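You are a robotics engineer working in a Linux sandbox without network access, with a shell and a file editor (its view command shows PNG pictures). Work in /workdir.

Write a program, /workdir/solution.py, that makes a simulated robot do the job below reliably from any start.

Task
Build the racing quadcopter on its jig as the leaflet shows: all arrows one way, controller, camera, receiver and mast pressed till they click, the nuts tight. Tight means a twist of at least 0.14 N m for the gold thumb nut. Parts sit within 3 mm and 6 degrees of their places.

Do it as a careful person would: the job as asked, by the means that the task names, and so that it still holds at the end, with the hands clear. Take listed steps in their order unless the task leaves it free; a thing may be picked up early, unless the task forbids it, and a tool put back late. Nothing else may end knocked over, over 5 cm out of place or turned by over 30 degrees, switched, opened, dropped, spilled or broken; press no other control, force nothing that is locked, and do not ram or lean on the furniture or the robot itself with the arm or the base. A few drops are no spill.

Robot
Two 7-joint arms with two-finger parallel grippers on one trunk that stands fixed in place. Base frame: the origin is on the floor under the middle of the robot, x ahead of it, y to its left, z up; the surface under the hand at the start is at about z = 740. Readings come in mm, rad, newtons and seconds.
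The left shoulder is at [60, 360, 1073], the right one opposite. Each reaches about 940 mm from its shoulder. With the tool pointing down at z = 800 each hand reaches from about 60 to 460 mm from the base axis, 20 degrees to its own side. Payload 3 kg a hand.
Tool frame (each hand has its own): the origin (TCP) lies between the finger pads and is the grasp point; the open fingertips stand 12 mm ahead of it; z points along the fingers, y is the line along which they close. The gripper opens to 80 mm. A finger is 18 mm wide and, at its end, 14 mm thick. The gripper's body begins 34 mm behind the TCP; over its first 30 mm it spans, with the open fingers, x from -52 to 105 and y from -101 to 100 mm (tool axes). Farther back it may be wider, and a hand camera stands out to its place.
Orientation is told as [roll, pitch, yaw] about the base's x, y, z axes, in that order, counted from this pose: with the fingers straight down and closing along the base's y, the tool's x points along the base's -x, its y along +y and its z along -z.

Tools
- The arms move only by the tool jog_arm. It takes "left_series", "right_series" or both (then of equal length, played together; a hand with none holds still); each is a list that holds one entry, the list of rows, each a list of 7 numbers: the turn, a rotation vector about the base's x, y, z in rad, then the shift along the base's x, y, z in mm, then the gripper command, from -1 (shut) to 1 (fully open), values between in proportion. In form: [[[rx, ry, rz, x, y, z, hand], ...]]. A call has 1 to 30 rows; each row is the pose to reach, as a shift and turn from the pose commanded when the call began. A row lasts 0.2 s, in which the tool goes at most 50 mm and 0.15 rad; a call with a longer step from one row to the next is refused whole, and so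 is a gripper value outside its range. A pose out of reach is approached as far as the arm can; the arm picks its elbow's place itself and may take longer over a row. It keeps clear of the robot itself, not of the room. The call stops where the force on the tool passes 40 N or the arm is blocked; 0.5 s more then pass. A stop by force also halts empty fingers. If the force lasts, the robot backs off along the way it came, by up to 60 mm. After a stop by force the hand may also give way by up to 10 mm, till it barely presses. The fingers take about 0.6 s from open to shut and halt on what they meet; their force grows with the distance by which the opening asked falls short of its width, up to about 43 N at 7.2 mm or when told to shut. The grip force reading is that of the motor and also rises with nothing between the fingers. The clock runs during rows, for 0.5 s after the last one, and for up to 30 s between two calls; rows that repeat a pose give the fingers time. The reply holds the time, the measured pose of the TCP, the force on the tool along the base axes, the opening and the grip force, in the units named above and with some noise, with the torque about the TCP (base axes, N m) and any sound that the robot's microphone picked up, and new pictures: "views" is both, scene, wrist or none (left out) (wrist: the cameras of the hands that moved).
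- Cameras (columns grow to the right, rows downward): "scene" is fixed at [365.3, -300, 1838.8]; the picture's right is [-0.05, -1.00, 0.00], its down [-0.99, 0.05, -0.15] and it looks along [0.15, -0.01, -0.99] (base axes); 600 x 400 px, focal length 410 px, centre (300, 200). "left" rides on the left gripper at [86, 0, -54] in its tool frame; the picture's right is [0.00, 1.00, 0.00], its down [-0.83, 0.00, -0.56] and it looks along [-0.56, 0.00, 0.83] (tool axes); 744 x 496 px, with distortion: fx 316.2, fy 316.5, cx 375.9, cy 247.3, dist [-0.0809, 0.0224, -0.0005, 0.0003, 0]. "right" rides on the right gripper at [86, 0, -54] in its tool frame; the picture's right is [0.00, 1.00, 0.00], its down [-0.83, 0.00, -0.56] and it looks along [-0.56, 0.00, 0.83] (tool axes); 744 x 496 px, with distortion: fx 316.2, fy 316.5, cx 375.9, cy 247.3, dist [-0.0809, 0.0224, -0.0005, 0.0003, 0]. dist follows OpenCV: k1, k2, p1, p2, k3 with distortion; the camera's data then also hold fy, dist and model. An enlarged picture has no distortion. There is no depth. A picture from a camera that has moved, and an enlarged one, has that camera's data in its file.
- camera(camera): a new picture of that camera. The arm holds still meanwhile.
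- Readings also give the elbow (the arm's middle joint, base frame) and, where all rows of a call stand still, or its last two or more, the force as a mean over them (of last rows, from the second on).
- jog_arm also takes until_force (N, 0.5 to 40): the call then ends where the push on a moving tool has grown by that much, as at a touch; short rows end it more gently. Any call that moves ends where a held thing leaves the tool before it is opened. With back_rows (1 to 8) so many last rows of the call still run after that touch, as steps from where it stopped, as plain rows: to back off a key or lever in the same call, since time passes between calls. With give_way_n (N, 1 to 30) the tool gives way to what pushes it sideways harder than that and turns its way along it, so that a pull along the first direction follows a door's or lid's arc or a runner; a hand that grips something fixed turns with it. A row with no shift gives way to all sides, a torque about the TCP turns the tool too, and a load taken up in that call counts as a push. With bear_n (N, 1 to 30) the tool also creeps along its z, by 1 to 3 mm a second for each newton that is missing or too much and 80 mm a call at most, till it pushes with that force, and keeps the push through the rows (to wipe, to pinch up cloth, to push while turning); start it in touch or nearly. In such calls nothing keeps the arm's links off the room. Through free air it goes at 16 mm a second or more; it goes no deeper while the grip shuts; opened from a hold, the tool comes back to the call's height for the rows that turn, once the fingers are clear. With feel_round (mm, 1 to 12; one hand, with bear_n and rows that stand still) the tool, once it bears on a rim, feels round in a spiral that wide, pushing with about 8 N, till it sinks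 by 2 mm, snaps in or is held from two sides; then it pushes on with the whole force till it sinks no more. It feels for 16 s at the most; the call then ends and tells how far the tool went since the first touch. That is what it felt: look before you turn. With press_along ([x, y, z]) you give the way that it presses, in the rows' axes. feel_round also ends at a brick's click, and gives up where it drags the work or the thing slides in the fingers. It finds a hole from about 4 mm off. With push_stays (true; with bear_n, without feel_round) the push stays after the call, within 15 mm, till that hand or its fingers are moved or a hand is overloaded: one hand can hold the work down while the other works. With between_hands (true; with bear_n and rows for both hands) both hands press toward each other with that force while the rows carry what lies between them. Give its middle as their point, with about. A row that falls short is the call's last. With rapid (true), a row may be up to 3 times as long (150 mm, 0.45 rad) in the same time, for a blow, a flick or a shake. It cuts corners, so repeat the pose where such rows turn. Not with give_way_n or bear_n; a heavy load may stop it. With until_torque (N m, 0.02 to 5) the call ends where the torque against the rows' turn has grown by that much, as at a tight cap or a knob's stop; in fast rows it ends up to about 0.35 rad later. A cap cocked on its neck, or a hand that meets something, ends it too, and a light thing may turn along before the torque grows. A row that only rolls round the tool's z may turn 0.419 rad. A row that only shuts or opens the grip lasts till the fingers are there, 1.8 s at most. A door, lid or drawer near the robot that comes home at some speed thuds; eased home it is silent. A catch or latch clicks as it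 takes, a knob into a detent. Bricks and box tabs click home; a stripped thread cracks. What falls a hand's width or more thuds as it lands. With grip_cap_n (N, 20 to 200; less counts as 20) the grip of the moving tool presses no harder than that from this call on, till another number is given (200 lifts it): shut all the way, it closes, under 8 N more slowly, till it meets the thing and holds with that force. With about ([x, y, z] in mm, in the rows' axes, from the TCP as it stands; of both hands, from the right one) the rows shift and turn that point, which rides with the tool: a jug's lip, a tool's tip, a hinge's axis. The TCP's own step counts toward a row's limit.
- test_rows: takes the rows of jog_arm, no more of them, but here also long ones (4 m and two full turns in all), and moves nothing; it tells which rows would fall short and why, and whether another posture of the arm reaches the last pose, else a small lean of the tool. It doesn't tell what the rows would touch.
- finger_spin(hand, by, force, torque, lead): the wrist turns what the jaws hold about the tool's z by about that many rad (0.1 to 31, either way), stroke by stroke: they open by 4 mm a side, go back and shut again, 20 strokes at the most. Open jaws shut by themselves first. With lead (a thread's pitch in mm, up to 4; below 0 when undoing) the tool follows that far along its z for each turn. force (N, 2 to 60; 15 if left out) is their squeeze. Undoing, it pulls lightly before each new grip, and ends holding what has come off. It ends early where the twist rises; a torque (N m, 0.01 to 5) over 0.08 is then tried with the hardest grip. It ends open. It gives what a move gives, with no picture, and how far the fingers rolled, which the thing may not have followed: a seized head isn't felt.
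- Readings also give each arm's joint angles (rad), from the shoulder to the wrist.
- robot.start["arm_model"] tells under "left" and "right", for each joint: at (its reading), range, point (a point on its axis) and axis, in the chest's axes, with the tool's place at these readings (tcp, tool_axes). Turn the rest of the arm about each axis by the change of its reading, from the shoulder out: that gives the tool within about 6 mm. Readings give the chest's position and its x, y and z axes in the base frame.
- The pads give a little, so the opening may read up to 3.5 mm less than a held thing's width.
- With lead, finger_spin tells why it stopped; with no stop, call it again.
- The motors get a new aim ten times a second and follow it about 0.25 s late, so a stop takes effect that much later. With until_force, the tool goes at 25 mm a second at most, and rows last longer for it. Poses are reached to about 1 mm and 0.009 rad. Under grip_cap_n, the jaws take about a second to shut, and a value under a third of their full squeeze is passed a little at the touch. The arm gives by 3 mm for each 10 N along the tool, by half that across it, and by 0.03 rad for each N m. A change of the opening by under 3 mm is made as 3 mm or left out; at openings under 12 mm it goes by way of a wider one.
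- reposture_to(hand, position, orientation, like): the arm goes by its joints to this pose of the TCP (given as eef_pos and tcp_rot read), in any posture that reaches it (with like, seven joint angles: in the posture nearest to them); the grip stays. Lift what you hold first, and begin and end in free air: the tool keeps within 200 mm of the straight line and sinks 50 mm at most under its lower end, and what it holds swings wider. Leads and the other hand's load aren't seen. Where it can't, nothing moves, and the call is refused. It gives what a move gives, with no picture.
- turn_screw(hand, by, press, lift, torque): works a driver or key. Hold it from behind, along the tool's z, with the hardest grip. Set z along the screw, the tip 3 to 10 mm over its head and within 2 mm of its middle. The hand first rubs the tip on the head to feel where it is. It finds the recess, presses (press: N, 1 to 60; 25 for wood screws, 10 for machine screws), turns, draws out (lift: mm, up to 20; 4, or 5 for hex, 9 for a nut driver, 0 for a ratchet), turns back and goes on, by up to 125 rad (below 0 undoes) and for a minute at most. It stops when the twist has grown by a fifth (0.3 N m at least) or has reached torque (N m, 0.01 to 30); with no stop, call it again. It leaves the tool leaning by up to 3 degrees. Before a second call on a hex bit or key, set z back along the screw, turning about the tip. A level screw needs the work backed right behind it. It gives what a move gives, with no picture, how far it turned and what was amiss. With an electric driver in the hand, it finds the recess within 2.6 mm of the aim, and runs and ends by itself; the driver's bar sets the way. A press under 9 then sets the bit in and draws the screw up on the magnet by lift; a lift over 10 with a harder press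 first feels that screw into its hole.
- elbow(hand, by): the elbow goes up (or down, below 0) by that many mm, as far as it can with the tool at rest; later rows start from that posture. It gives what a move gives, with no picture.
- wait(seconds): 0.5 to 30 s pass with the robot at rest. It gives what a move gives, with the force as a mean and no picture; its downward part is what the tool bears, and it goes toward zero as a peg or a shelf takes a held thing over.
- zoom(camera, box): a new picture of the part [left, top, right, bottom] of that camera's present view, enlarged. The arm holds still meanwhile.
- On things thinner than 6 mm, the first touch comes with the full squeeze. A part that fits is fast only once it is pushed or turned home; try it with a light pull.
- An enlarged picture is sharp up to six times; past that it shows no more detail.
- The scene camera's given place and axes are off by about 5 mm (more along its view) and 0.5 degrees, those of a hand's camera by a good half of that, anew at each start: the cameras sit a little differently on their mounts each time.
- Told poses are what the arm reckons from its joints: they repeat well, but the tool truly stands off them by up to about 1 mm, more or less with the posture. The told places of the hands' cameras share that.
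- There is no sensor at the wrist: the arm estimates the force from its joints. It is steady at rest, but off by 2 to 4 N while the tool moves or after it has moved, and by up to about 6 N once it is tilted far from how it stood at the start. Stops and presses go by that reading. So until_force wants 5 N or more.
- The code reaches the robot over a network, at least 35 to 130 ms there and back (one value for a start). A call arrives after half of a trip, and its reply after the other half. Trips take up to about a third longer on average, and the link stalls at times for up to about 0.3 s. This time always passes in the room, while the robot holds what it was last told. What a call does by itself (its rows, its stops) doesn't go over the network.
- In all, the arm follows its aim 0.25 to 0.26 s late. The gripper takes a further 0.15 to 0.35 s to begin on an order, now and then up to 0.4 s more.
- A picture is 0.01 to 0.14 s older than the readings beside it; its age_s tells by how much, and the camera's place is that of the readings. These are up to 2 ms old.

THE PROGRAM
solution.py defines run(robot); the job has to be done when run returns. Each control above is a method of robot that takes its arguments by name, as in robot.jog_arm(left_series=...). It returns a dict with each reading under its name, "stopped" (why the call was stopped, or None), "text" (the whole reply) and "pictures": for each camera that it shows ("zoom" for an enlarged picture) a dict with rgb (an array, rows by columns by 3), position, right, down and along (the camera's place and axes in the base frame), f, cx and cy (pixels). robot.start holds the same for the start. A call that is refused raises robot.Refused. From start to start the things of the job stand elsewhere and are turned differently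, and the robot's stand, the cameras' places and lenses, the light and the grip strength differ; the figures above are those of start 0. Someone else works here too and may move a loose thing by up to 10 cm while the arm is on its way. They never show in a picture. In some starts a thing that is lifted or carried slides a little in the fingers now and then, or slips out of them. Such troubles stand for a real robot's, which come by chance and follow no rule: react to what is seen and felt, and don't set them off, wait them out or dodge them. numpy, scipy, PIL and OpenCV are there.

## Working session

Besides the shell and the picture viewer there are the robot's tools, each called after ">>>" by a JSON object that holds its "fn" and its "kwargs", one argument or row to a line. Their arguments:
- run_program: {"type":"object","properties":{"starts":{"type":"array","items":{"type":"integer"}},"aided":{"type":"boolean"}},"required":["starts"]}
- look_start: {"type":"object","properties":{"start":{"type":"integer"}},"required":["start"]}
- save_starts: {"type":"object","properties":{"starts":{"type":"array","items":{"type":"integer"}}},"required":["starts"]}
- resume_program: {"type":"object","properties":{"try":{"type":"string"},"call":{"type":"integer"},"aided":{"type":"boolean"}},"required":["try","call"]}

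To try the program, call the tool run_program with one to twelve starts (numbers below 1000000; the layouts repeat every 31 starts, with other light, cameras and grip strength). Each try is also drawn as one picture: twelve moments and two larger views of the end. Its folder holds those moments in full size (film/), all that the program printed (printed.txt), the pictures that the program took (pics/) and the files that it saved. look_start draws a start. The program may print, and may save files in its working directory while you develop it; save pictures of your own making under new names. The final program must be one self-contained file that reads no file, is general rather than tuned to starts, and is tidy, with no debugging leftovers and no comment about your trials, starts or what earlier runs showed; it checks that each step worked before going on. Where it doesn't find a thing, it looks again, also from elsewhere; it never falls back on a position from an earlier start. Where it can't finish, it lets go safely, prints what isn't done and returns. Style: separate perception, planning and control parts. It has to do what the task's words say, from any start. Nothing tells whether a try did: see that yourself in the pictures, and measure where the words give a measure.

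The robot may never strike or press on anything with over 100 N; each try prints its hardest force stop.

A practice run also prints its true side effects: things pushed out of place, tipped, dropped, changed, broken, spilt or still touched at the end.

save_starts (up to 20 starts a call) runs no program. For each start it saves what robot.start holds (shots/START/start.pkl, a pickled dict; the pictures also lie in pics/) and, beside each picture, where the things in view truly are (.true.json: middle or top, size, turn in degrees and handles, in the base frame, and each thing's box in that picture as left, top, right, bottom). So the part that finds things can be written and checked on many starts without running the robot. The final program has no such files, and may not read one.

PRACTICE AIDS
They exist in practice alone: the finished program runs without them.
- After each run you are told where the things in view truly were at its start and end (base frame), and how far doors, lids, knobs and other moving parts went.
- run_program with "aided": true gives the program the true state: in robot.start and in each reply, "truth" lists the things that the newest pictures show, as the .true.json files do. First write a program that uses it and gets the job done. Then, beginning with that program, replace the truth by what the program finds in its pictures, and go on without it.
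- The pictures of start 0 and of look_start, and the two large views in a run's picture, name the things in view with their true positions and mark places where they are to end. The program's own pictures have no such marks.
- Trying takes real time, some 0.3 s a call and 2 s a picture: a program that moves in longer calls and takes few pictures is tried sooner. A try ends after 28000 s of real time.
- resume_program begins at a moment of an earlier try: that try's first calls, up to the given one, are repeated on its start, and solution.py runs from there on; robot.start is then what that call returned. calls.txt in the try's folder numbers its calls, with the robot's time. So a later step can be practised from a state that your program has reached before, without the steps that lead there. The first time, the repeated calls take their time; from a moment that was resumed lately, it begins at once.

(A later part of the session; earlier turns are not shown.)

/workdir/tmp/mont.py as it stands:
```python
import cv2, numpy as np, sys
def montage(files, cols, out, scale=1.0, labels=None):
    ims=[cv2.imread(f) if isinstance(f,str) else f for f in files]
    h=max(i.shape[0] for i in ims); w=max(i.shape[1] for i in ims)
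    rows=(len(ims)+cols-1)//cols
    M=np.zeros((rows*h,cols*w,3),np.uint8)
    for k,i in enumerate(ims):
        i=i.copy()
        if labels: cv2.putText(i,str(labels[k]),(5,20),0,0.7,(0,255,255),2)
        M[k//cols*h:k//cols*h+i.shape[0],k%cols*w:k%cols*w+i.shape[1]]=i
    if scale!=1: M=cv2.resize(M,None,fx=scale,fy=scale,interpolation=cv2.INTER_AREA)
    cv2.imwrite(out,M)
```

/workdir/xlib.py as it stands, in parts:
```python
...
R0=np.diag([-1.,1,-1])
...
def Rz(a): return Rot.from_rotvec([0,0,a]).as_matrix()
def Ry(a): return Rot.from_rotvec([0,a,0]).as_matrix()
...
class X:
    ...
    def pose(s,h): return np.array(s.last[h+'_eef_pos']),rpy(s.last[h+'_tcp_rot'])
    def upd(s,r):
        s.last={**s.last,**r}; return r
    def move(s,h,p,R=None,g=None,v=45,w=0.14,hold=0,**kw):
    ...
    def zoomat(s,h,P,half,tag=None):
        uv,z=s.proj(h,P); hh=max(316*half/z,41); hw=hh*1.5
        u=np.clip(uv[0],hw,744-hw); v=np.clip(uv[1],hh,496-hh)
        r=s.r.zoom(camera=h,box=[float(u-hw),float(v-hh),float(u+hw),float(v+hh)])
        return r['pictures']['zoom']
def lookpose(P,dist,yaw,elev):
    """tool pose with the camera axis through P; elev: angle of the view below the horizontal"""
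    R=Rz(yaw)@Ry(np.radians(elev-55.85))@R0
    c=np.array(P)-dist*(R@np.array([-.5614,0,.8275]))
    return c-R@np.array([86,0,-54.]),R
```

View /workdir/tmp/m1.png

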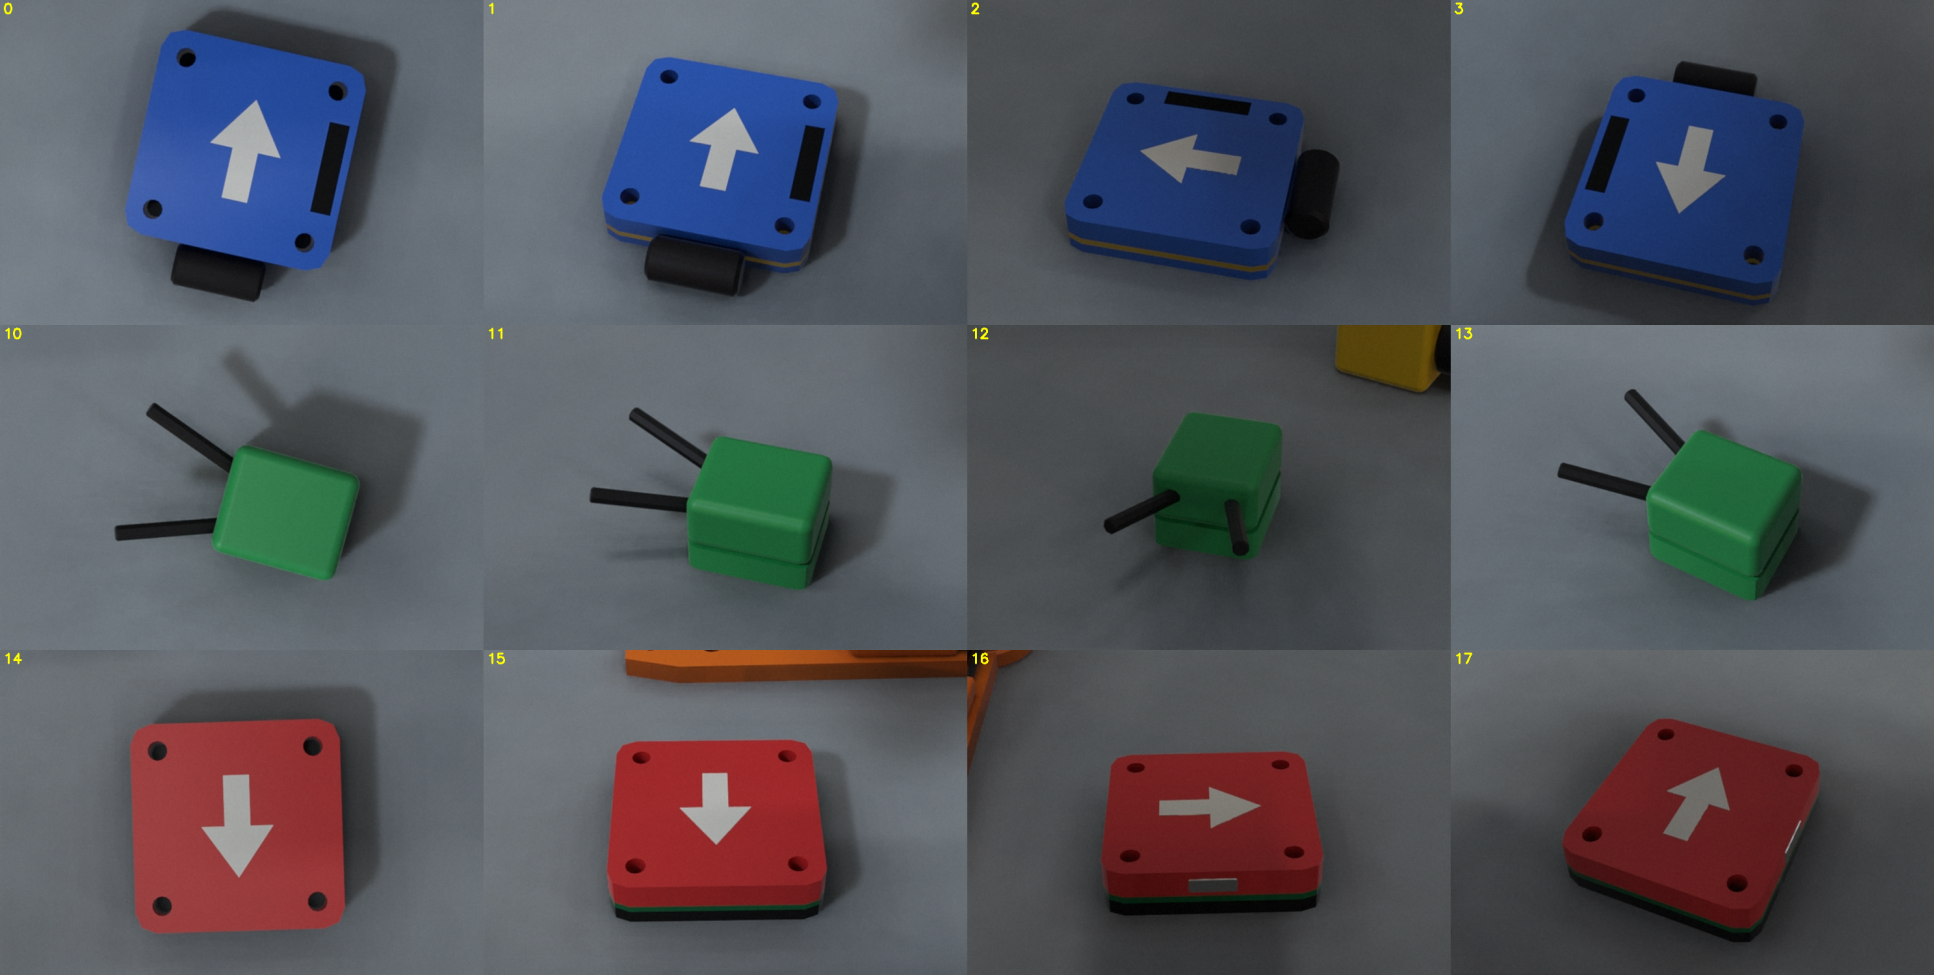

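View /workdir/tmp/m2.png

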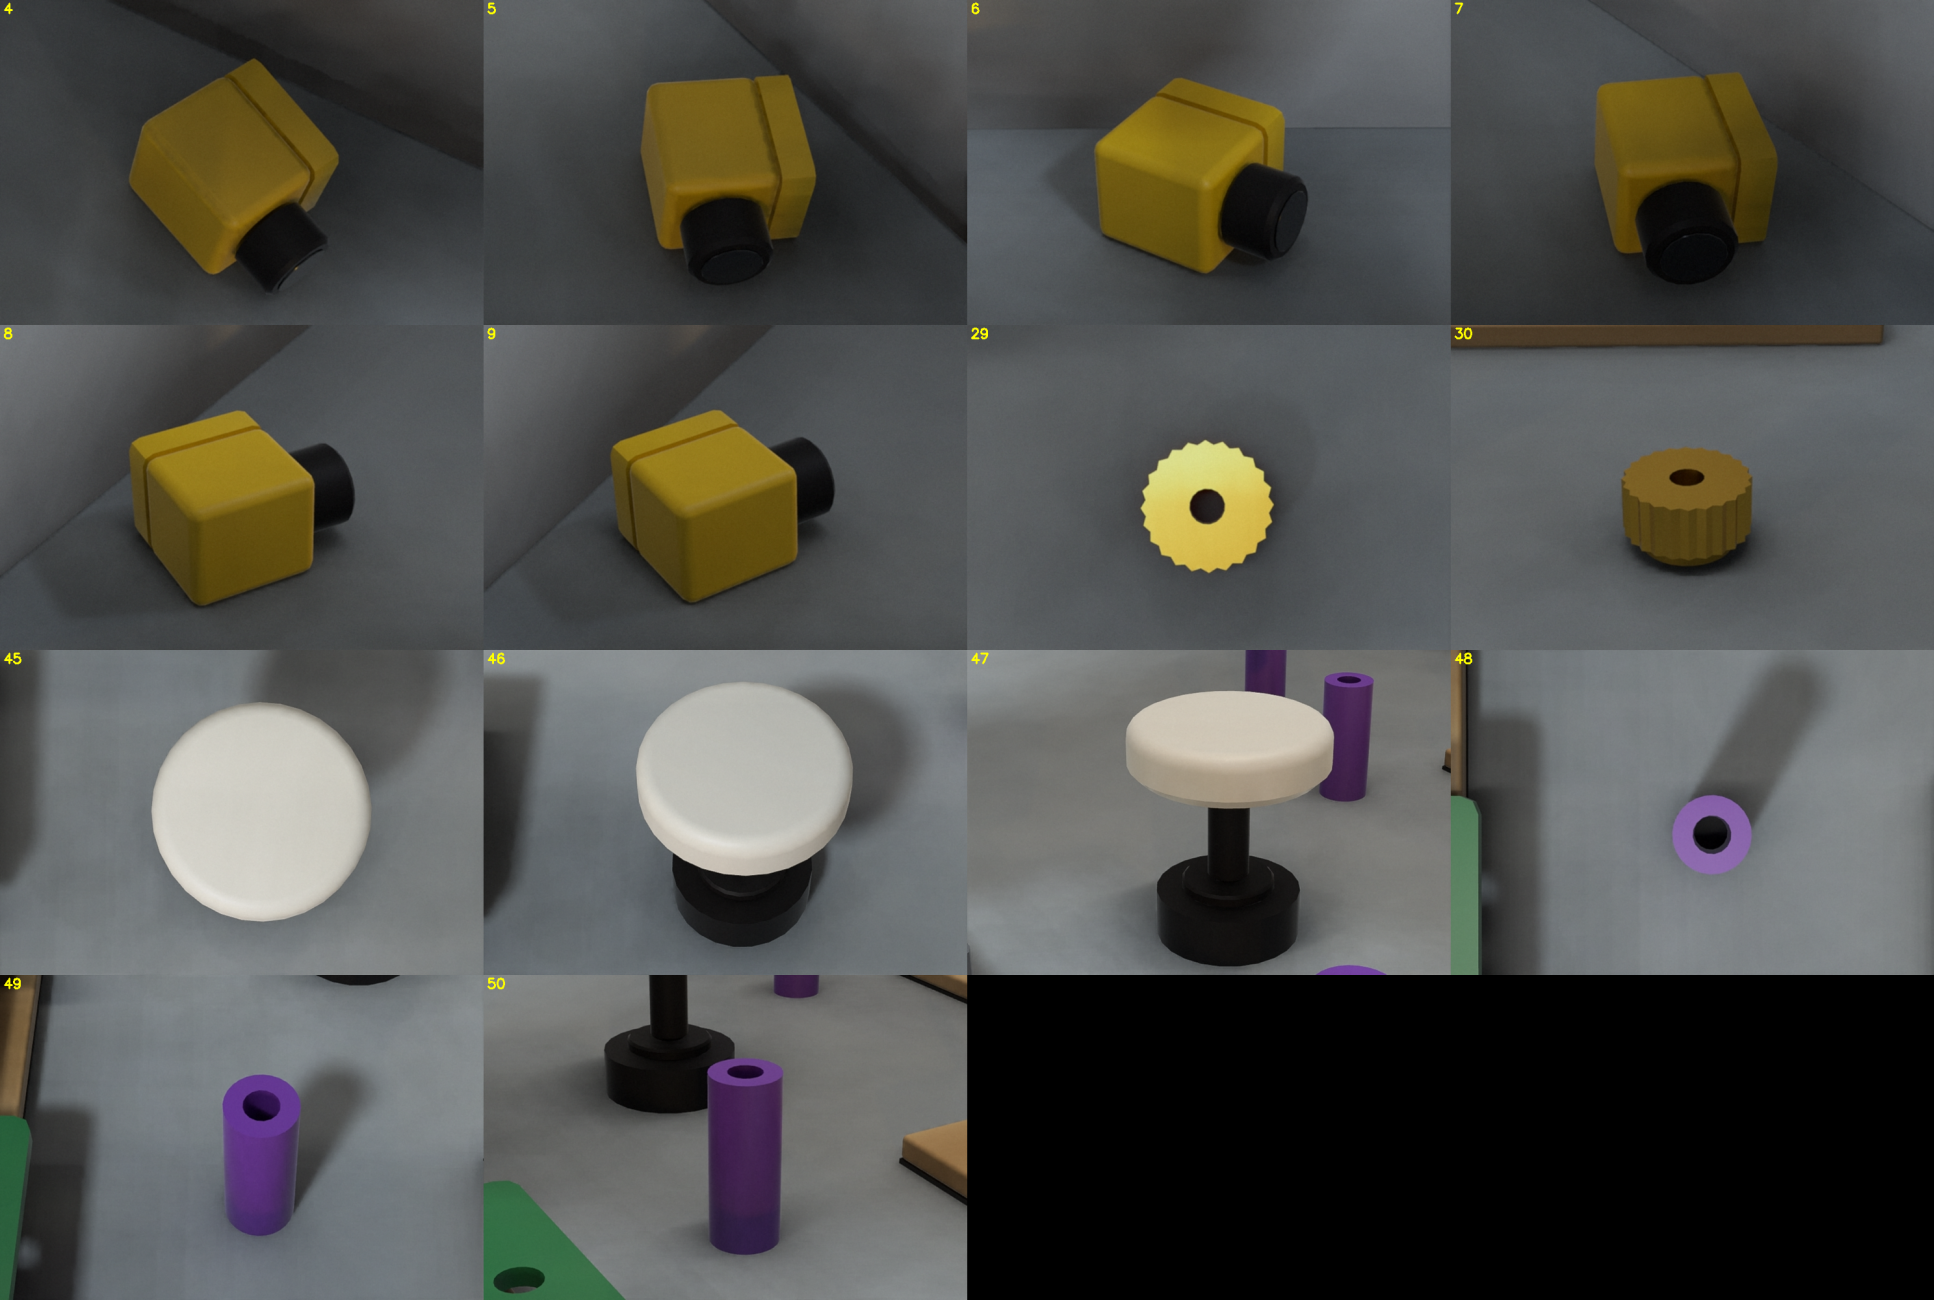

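View /workdir/tmp/m3.png

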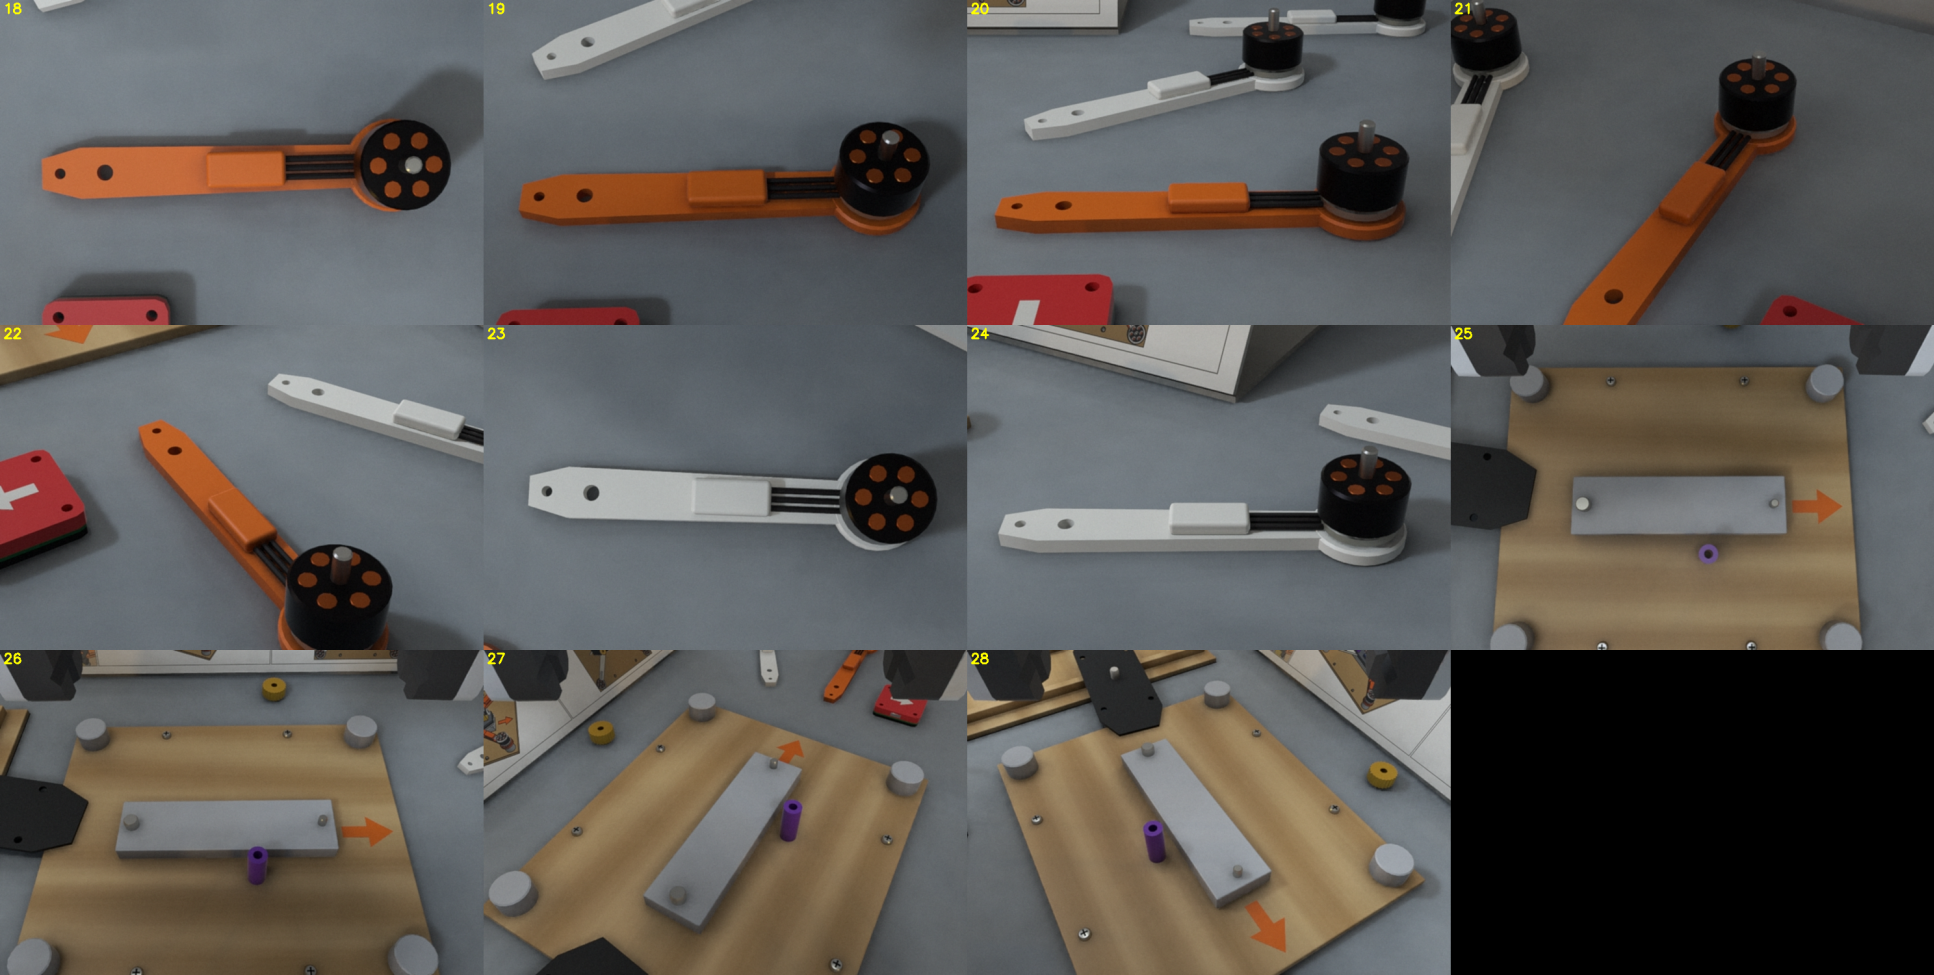

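View /workdir/tmp/m4.png

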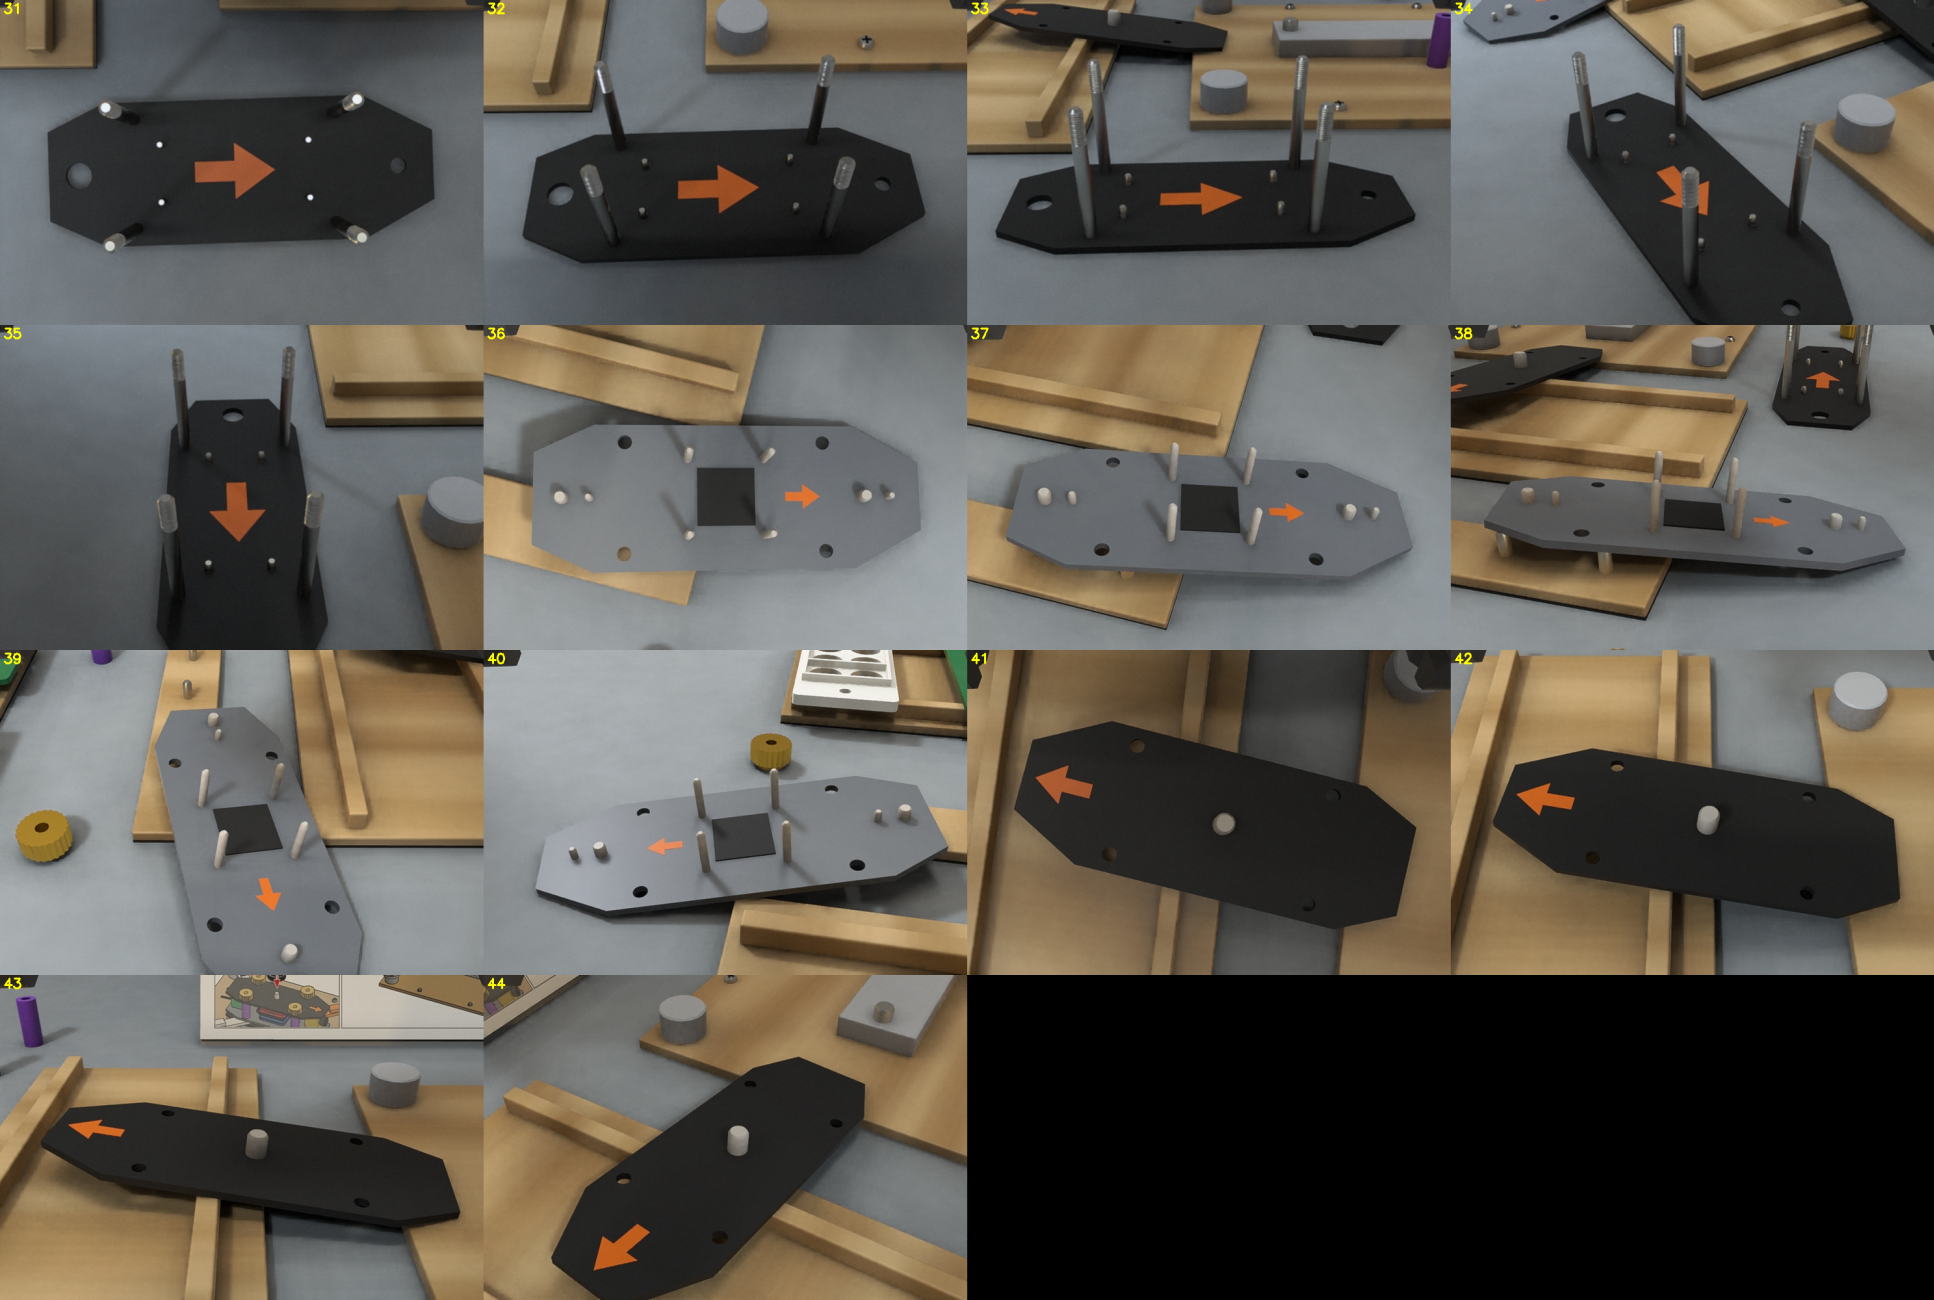

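```bash
cd /workdir; cat > solution.py <<'E'
import sys,os
sys.path.insert(0,'/workdir')
from xlib import *
def run(robot):
    x=X(robot); out=[]; T=time.time()
    L=open('log.txt','w')
    def pr(*a): print(*a,file=L,flush=True)
    x.move('left',[450,350,1050])
    x.move('right',[500,-100,1000],R0,hold=2)
    p,R=lookpose([480,-100,1070],400,np.radians(-90),5)
    x.move('left',p,R,hold=2); pr('t',time.time()-T)
    for yaw in (0,90,45):
        x.move('right',[500,-100,1000],Rz(np.radians(yaw))@R0,hold=2)
        z=x.zoomat('left',[490,-100,1070],110); out.append(dict(name='hand',hand='left',pic=z,pose=x.pose('left'),other=x.pose('right'),w=x.last['right_width']))
        z=x.zoomat('left',[490,-100,1020],50); out.append(dict(name='hand',hand='left',pic=z,pose=x.pose('left'),other=x.pose('right'),w=x.last['right_width']))
    pr('t',time.time()-T)
    x.move('right',[500,-100,1000],Ry(np.radians(0))@R0,hold=2)
    x.move('left',[450,350,1050],R0)
    x.move('right',[400,-100,900],R0,hold=2)
    for g in (1,0,-0.5,-1):
        r=x.move('right',[400,-100,900],R0,g=g,hold=4); pr(g,r['right_width'],r['right_finger_force'])
        z=robot.zoom(camera='right',box=[186,248,558,496])['pictures']['zoom']
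        out.append(dict(name='finger',hand='right',pic=z,pose=x.pose('right'),w=r['right_width']))
    pr('t',time.time()-T)
    for d in ([0,0,0],[0.3,0,0],[0.3,0,0],[0,0.5,0],[0,-0.5,0],[0,0,-1],[0,0,-20],[0,0,0],[0,0,0],[1,1,0],[0,0,-20],[20,0,0],[0,0,0],[0,0,0]):
        p0=x.pose('right')[0]
        r=x.upd(robot.jog_arm(right_series=[[[0,0,0,*d,-1]]*2]))
        pr(d,np.round(x.pose('right')[0]-p0,1),r['right_eef_pos'],r['right_tcp_rot'],r['right_force'],r['t'])
    pr('t',time.time()-T)
    x.move('right',[380,-100,770],R0,hold=2)
    r=x.move('right',[380,-100,745],R0,v=1.5,until_force=5); pr(r['text']); pr(list(r.keys()))
    r=x.upd(robot.wait(seconds=0.5)); pr(r['text'])
    r=x.move('right',[380,-100,800],R0)
    r=robot.test_rows(right_series=[[[0,0,0,100,0,0,1],[0,0,0,600,0,0,1]]]); pr(r)
    pr('t',time.time()-T)
    pickle.dump(out,open('survey.pkl','wb'))
E
```

```text
(no output)
```

>>> {"fn": "run_program", "kwargs": {
  "starts": [4,9],
  "aided": true
}}

```text
start 4: the program ran to its end; ended at 52 s after 42 calls; force stops 0; side effects: none; picture: runs/007_start4/film.png
truly, at the start (base frame, mm): bottom plate middle [478.0, -3.0, 766.0], turned -88.0 degrees; orange motor arm middle [651.0, -376.0, 757.0], turned -89.0 degrees; orange motor arm middle [361.0, -248.0, 757.0], turned -45.0 degrees; white motor arm middle [839.0, -435.0, 757.0], turned -87.0 degrees; white motor arm middle [742.0, -364.0, 757.0], turned -60.0 degrees; grey deck plate middle [515.0, 199.0, 761.0], turned -166.0 degrees; blue power board middle [370.0, -402.0, 744.0], turned -13.0 degrees; purple standoff middle [673.0, 287.0, 755.0], turned -105.0 degrees; purple standoff middle [832.0, 199.0, 755.0], turned 99.0 degrees; purple standoff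 middle [781.0, 208.0, 755.0], turned 43.0 degrees; purple standoff middle [616.0, -141.0, 761.0], turned -114.0 degrees; top plate middle [669.0, 60.0, 760.0], turned 83.0 degrees; red flight controller middle [588.0, -332.0, 745.0], turned -179.0 degrees; yellow nose camera middle [436.0, -503.0, 749.0], turned 149.0 degrees; green tail receiver middle [483.0, -438.0, 748.0], turned -106.0 degrees; white compass mast middle [737.0, 268.0, 762.0], turned -112.0 degrees
truly, at the end (base frame, mm): bottom plate middle [478.0, -3.0, 766.0], turned -88.0 degrees; orange motor arm middle [651.0, -376.0, 757.0], turned -89.0 degrees; orange motor arm middle [361.0, -248.0, 757.0], turned -45.0 degrees; white motor arm middle [839.0, -435.0, 757.0], turned -87.0 degrees; white motor arm middle [742.0, -364.0, 757.0], turned -60.0 degrees; grey deck plate middle [515.0, 199.0, 761.0], turned -166.0 degrees; blue power board middle [370.0, -402.0, 744.0], turned -13.0 degrees; purple standoff middle [673.0, 287.0, 755.0], turned -105.0 degrees; purple standoff middle [832.0, 199.0, 755.0], turned 99.0 degrees; purple standoff middle [781.0, 208.0, 755.0], turned 43.0 degrees; purple standoff middle [616.0, -141.0, 761.0], turned -114.0 degrees; top plate middle [669.0, 60.0, 760.0], turned 83.0 degrees; red flight controller middle [588.0, -332.0, 745.0], turned -179.0 degrees; yellow nose camera middle [436.0, -503.0, 749.0], turned 149.0 degrees; green tail receiver middle [483.0, -438.0, 748.0], turned -106.0 degrees; white compass mast middle [737.0, 268.0, 762.0], turned -112.0 degrees
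STOP stopped in row 13 (right hand): the force on the tool changed by as much as was asked; the commanded pose now lies on the row's line, as far along as the tool got

start 9: the program ran to its end; ended at 48 s after 42 calls; force stops 1, the hardest at 40 N; side effects: none; picture: runs/007_start9/film.png
truly, at the start (base frame, mm): bottom plate middle [759.0, -4.0, 781.0], turned -93.0 degrees; orange motor arm middle [642.0, -433.0, 757.0], turned 87.0 degrees; orange motor arm middle [425.0, -447.0, 757.0], turned 158.0 degrees; white motor arm middle [560.0, -459.0, 757.0], turned -87.0 degrees; white motor arm middle [696.0, -453.0, 757.0], turned -91.0 degrees; grey deck plate middle [525.0, 45.0, 766.0], turned 172.0 degrees; blue power board middle [754.0, -388.0, 744.0], turned 91.0 degrees; purple standoff middle [468.0, -17.0, 755.0], turned 90.0 degrees; purple standoff middle [600.0, 177.0, 755.0], turned 148.0 degrees; purple standoff middle [772.0, -121.0, 746.0], turned -89.0 degrees; purple standoff middle [393.0, -107.0, 755.0], turned -35.0 degrees; top plate middle [667.0, -22.0, 761.0], turned 86.0 degrees; red flight controller middle [720.0, -573.0, 745.0], turned -68.0 degrees; yellow nose camera middle [937.0, -480.0, 749.0], turned -55.0 degrees; green tail receiver middle [526.0, -570.0, 748.0], turned -39.0 degrees; white compass mast middle [430.0, 173.0, 762.0], turned -121.0 degrees
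truly, at the end (base frame, mm): bottom plate middle [759.0, -4.0, 781.0], turned -93.0 degrees; orange motor arm middle [642.0, -433.0, 757.0], turned 87.0 degrees; orange motor arm middle [425.0, -447.0, 757.0], turned 158.0 degrees; white motor arm middle [560.0, -459.0, 757.0], turned -87.0 degrees; white motor arm middle [696.0, -453.0, 757.0], turned -91.0 degrees; grey deck plate middle [525.0, 45.0, 766.0], turned 172.0 degrees; blue power board middle [754.0, -388.0, 744.0], turned 91.0 degrees; purple standoff middle [468.0, -17.0, 755.0], turned 90.0 degrees; purple standoff middle [600.0, 177.0, 755.0], turned 148.0 degrees; purple standoff middle [772.0, -121.0, 746.0], turned -89.0 degrees; purple standoff middle [392.0, -112.0, 755.0], turned -35.0 degrees; top plate middle [667.0, -22.0, 761.0], turned 86.0 degrees; red flight controller middle [720.0, -573.0, 745.0], turned -68.0 degrees; white compass mast middle [430.0, 173.0, 762.0], turned -121.0 degrees; gold thumb nut middle [579.0, -571.0, 746.0], turned 166.0 degrees; gold thumb nut middle [851.0, -518.0, 746.0], turned -40.0 degrees
STOP stopped in row 4 (right hand): the force on the tool passed its limit at 40 N (the readings are from after the stop); the commanded pose is now the measured one
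STOP stopped in row 3 (right hand): the force on the tool changed by as much as was asked; the commanded pose now lies on the row's line, as far along as the tool got
```

```bash
cd /workdir; ls runs; cat runs/007_start4/log.txt; grep '^t [0-9]' runs/*_start9/log.txt;  python3 -c "
import sys,glob,pickle; sys.path.insert(0,'tmp')
from mont import *
o=pickle.load(open('runs/007_start4/survey.pkl','rb'))
montage([v['pic']['rgb'][::-1,::-1,::-1].copy() for v in o[:9]],3,'tmp/m.png',0.85,list(range(12)))
"
```

```text
002_start1
004_start4
005_start4
006_start4
007_start4
007_start9
t 4.289119005203247
t 13.381911039352417
1 80.1 0.1
0 39.9 0.1
-0.5 19.9 0.1
-1 0.0 31.8
t 27.346982717514038
[0, 0, 0] [0. 0. 0.] [399.9, -100.1, 899.9] [-0.003, -0.002, 0.0] [-0.5, 0.3, -0.1] 31.4
[0.3, 0, 0] [0. 0. 0.] [399.9, -100.1, 899.9] [-0.003, -0.002, 0.0] [-0.5, 0.4, -0.1] 32.4
[0.3, 0, 0] [1.  0.3 0. ] [400.9, -99.8, 899.9] [-0.003, -0.002, 0.0] [-0.8, 0.5, -0.2] 33.4
[0, 0.5, 0] [0.  0.  0.1] [400.9, -99.8, 900.0] [-0.003, -0.002, 0.0] [-0.8, 0.5, -0.2] 34.4
[0, -0.5, 0] [0. 0. 0.] [400.9, -99.8, 900.0] [-0.003, -0.002, 0.0] [-0.8, 0.5, -0.2] 35.5
[0, 0, -1] [ 0.   0.2 -1.1] [400.9, -99.6, 898.9] [-0.003, -0.002, 0.0] [-0.3, 0.8, 0.2] 36.5
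[0, 0, -20] [ -1.    0.1 -19.7] [399.9, -99.5, 879.2] [-0.003, -0.002, 0.0] [-0.1, 0.2, 1.4] 37.5
[0, 0, 0] [ 0.  -0.1  0. ] [399.9, -99.6, 879.2] [-0.002, -0.002, 0.0] [0.0, 0.2, 1.4] 38.5
[0, 0, 0] [0. 0. 0.] [399.9, -99.6, 879.2] [-0.003, -0.002, 0.0] [0.0, 0.2, 1.4] 39.5
[1, 1, 0] [1.4 0.5 0.1] [401.3, -99.1, 879.3] [-0.003, -0.002, 0.0] [-0.1, 0.0, 1.4] 40.5
[0, 0, -20] [  0.    0.4 -20.2] [401.3, -98.7, 859.1] [-0.002, -0.002, 0.0] [0.7, -0.4, 0.6] 41.5
[20, 0, 0] [20.5  0.3  0. ] [421.8, -98.4, 859.1] [-0.002, -0.002, 0.0] [-1.2, -0.1, 0.0] 42.5
[0, 0, 0] [-0.1 -0.1  0. ] [421.7, -98.5, 859.1] [-0.002, -0.002, 0.0] [-1.2, -0.1, -0.1] 43.5
[0, 0, 0] [0. 0. 0.] [421.7, -98.5, 859.1] [-0.002, -0.002, 0.0] [-1.2, -0.1, -0.1] 44.5
t 37.334064245224
t: 49.3
left_eef_pos: [449.5, 351.0, 1049.3]
left_tcp_rot: [-0.003, 0.002, -0.004]
left_force: [0.9, -0.4, -0.3]
left_wrist_torque: [0.22, -0.05, 0.01]
left_width: 80.1
left_finger_force: 0.1
left_joint angles: [0.056, -0.461, -0.031, 2.597, -0.012, 1.005, 0.03]
left_elbow: [-6.0, 366.0, 1393.0]
right_eef_pos: [380.2, -100.3, 753.0]
right_tcp_rot: [-0.002, -0.002, 0.0]
right_force: [0.1, 0.7, 1.8]
right_wrist_torque: [0.06, -0.03, -0.01]
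right_width: 0.0
right_finger_force: 32.3
right_joint angles: [0.454, 0.408, 0.136, 2.613, -0.426, 0.136, 1.004]
right_elbow: [235.0, -262.1, 1330.1]
right joints allow a turn about the tool's z of: [2.269, -5.236]
chest position: [0.2, -0.0, 1072.9]
chest axes: [[1.0, 0.0, 0.0], [0.0, 1.0, 0.0], [0.0, 0.0, 1.0]]
stopped in row 13 (right hand): the force on the tool changed by as much as was asked; the commanded pose now lies on the row's line, as far along as the tool got
['stopped', 'text', 't', 'left_eef_pos', 'left_tcp_rot', 'left_force', 'left_wrist_torque', 'left_width', 'left_finger_force', 'left_joint angles', 'left_elbow', 'right_eef_pos', 'right_tcp_rot', 'right_force', 'right_wrist_torque', 'right_width', 'right_finger_force', 'right_joint angles', 'right_elbow', "right joints allow a turn about the tool's z of", 'chest position', 'chest axes', 'stopped in row 13 (right hand)', 'truth', 'pictures']
t: 50.4
left_eef_pos: [449.5, 351.0, 1049.3]
left_tcp_rot: [-0.003, 0.002, -0.004]
left_force: [0.9, -0.4, -0.3]
left_mean force: [0.89, -0.4, -0.32]
left_wrist_torque: [0.19, -0.03, -0.01]
left_width: 80.1
left_finger_force: 0.0
left_joint angles: [0.056, -0.461, -0.031, 2.597, -0.012, 1.005, 0.03]
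left_elbow: [-6.0, 366.0, 1393.0]
right_eef_pos: [380.2, -100.2, 753.0]
right_tcp_rot: [-0.002, -0.002, 0.0]
right_force: [0.2, 0.6, 2.0]
right_mean force: [0.11, 0.55, 1.96]
right_wrist_torque: [0.08, -0.01, 0.0]
right_width: 0.0
right_finger_force: 31.6
right_joint angles: [0.454, 0.408, 0.136, 2.613, -0.428, 0.136, 1.004]
right_elbow: [235.0, -262.1, 1330.1]
chest position: [0.2, -0.0, 1072.9]
chest axes: [[1.0, 0.0, 0.0], [0.0, 1.0, 0.0], [0.0, 0.0, 1.0]]
{'stopped': None, 'text': 'right hand would fall short: row 2 (row 2: the arm is stretched; short by 160.0 mm and 0.0 rad; no clear posture reaches the last pose from here)', 'right hand would fall short': 'row 2 (row 2: the arm is stretched; short by 160.0 mm and 0.0 rad; no clear posture reaches the last pose from here)', 'truth': [{'name': 'bottom plate', 'centre': [478.0, -3.0, 766.0], 'size': [155.0, 58.0, 52.0], 'yaw': -88.0, 'tilt': 0, 'foot_top_z': [740.0, 792.0]}, {'name': 'orange motor arm', 'centre': [651.0, -376.0, 757.0], 'size': [132.0, 31.0, 34.0], 'yaw': -89.0, 'tilt': 0, 'foot_top_z': [740.0, 774.0]}, {'name': 'orange motor arm', 'centre': [361.0, -248.0, 757.0], 'size': [132.0, 31.0, 34.0], 'yaw': -45.0, 'tilt': 0, 'foot_top_z': [740.0, 774.0]}, {'name': 'white motor arm', 'centre': [839.0, -435.0, 757.0], 'size': [132.0, 31.0, 34.0], 'yaw': -87.0, 'tilt': 0, 'foot_top_z': [740.0, 774.0]}, {'name': 'white motor arm', 'centre': [742.0, -364.0, 757.0], 'size': [132.0, 31.0, 34.0], 'yaw': -60.0, 'tilt': 0, 'foot_top_z': [740.0, 774.0]}, {'name': 'grey deck plate', 'centre': [515.0, 199.0, 761.0], 'size': [155.0, 58.0, 22.0], 'yaw': -166.0, 'tilt': 9, 'foot_top_z': [738.0, 784.0]}, {'name': 'blue power board', 'centre': [370.0, -402.0, 744.0], 'size': [50.0, 41.0, 9.0], 'yaw': -13.0, 'tilt': 0, 'foot_top_z':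 [740.0, 749.0]}, {'name': 'purple standoff', 'centre': [673.0, 287.0, 755.0], 'size': [12.0, 12.0, 30.0], 'yaw': -105.0, 'tilt': 0, 'foot_top_z': [740.0, 770.0]}, {'name': 'purple standoff', 'centre': [832.0, 199.0, 755.0], 'size': [12.0, 12.0, 30.0], 'yaw': 99.0, 'tilt': 0, 'foot_top_z': [740.0, 770.0]}, {'name': 'purple standoff', 'centre': [781.0, 208.0, 755.0], 'size': [12.0, 12.0, 30.0], 'yaw': 43.0, 'tilt': 0, 'foot_top_z': [740.0, 770.0]}, {'name': 'purple standoff', 'centre': [616.0, -141.0, 761.0], 'size': [12.0, 12.0, 30.0], 'yaw': -114.0, 'tilt': 0, 'foot_top_z': [746.0, 776.0]}, {'name': 'top plate', 'centre': [669.0, 60.0, 760.0], 'size': [155.0, 58.0, 12.0], 'yaw': 83.0, 'tilt': 6, 'foot_top_z': [746.0, 774.0]}, {'name': 'red flight controller', 'centre': [588.0, -332.0, 745.0], 'size': [41.0, 41.0, 10.0], 'yaw': -179.0, 'tilt': 0, 'foot_top_z': [740.0, 750.0]}, {'name': 'yellow nose camera', 'centre': [436.0, -503.0, 749.0], 'size': [31.0, 19.0, 24.0], 'yaw': 149.0, 'tilt': 90, 'foot_top_z': [740.0, 759.0]}, {'name': 'green tail receiver', 'centre': [483.0, -438.0, 748.0], 'size': [39.0, 25.0, 16.0], 'yaw': -106.0, 'tilt': 0, 'foot_top_z': [740.0, 756.0]}, {'name': 'white compass mast', 'centre': [737.0, 268.0, 762.0], 'size': [38.0, 38.0, 44.0], 'yaw': -112.0, 'tilt': 0, 'foot_top_z': [740.0, 784.0]}], 'pictures': {}}
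t 42.395304918289185
t 4.523448467254639
t 14.541486740112305
t 27.338456392288208
t 35.52562713623047
t 40.65427041053772
```

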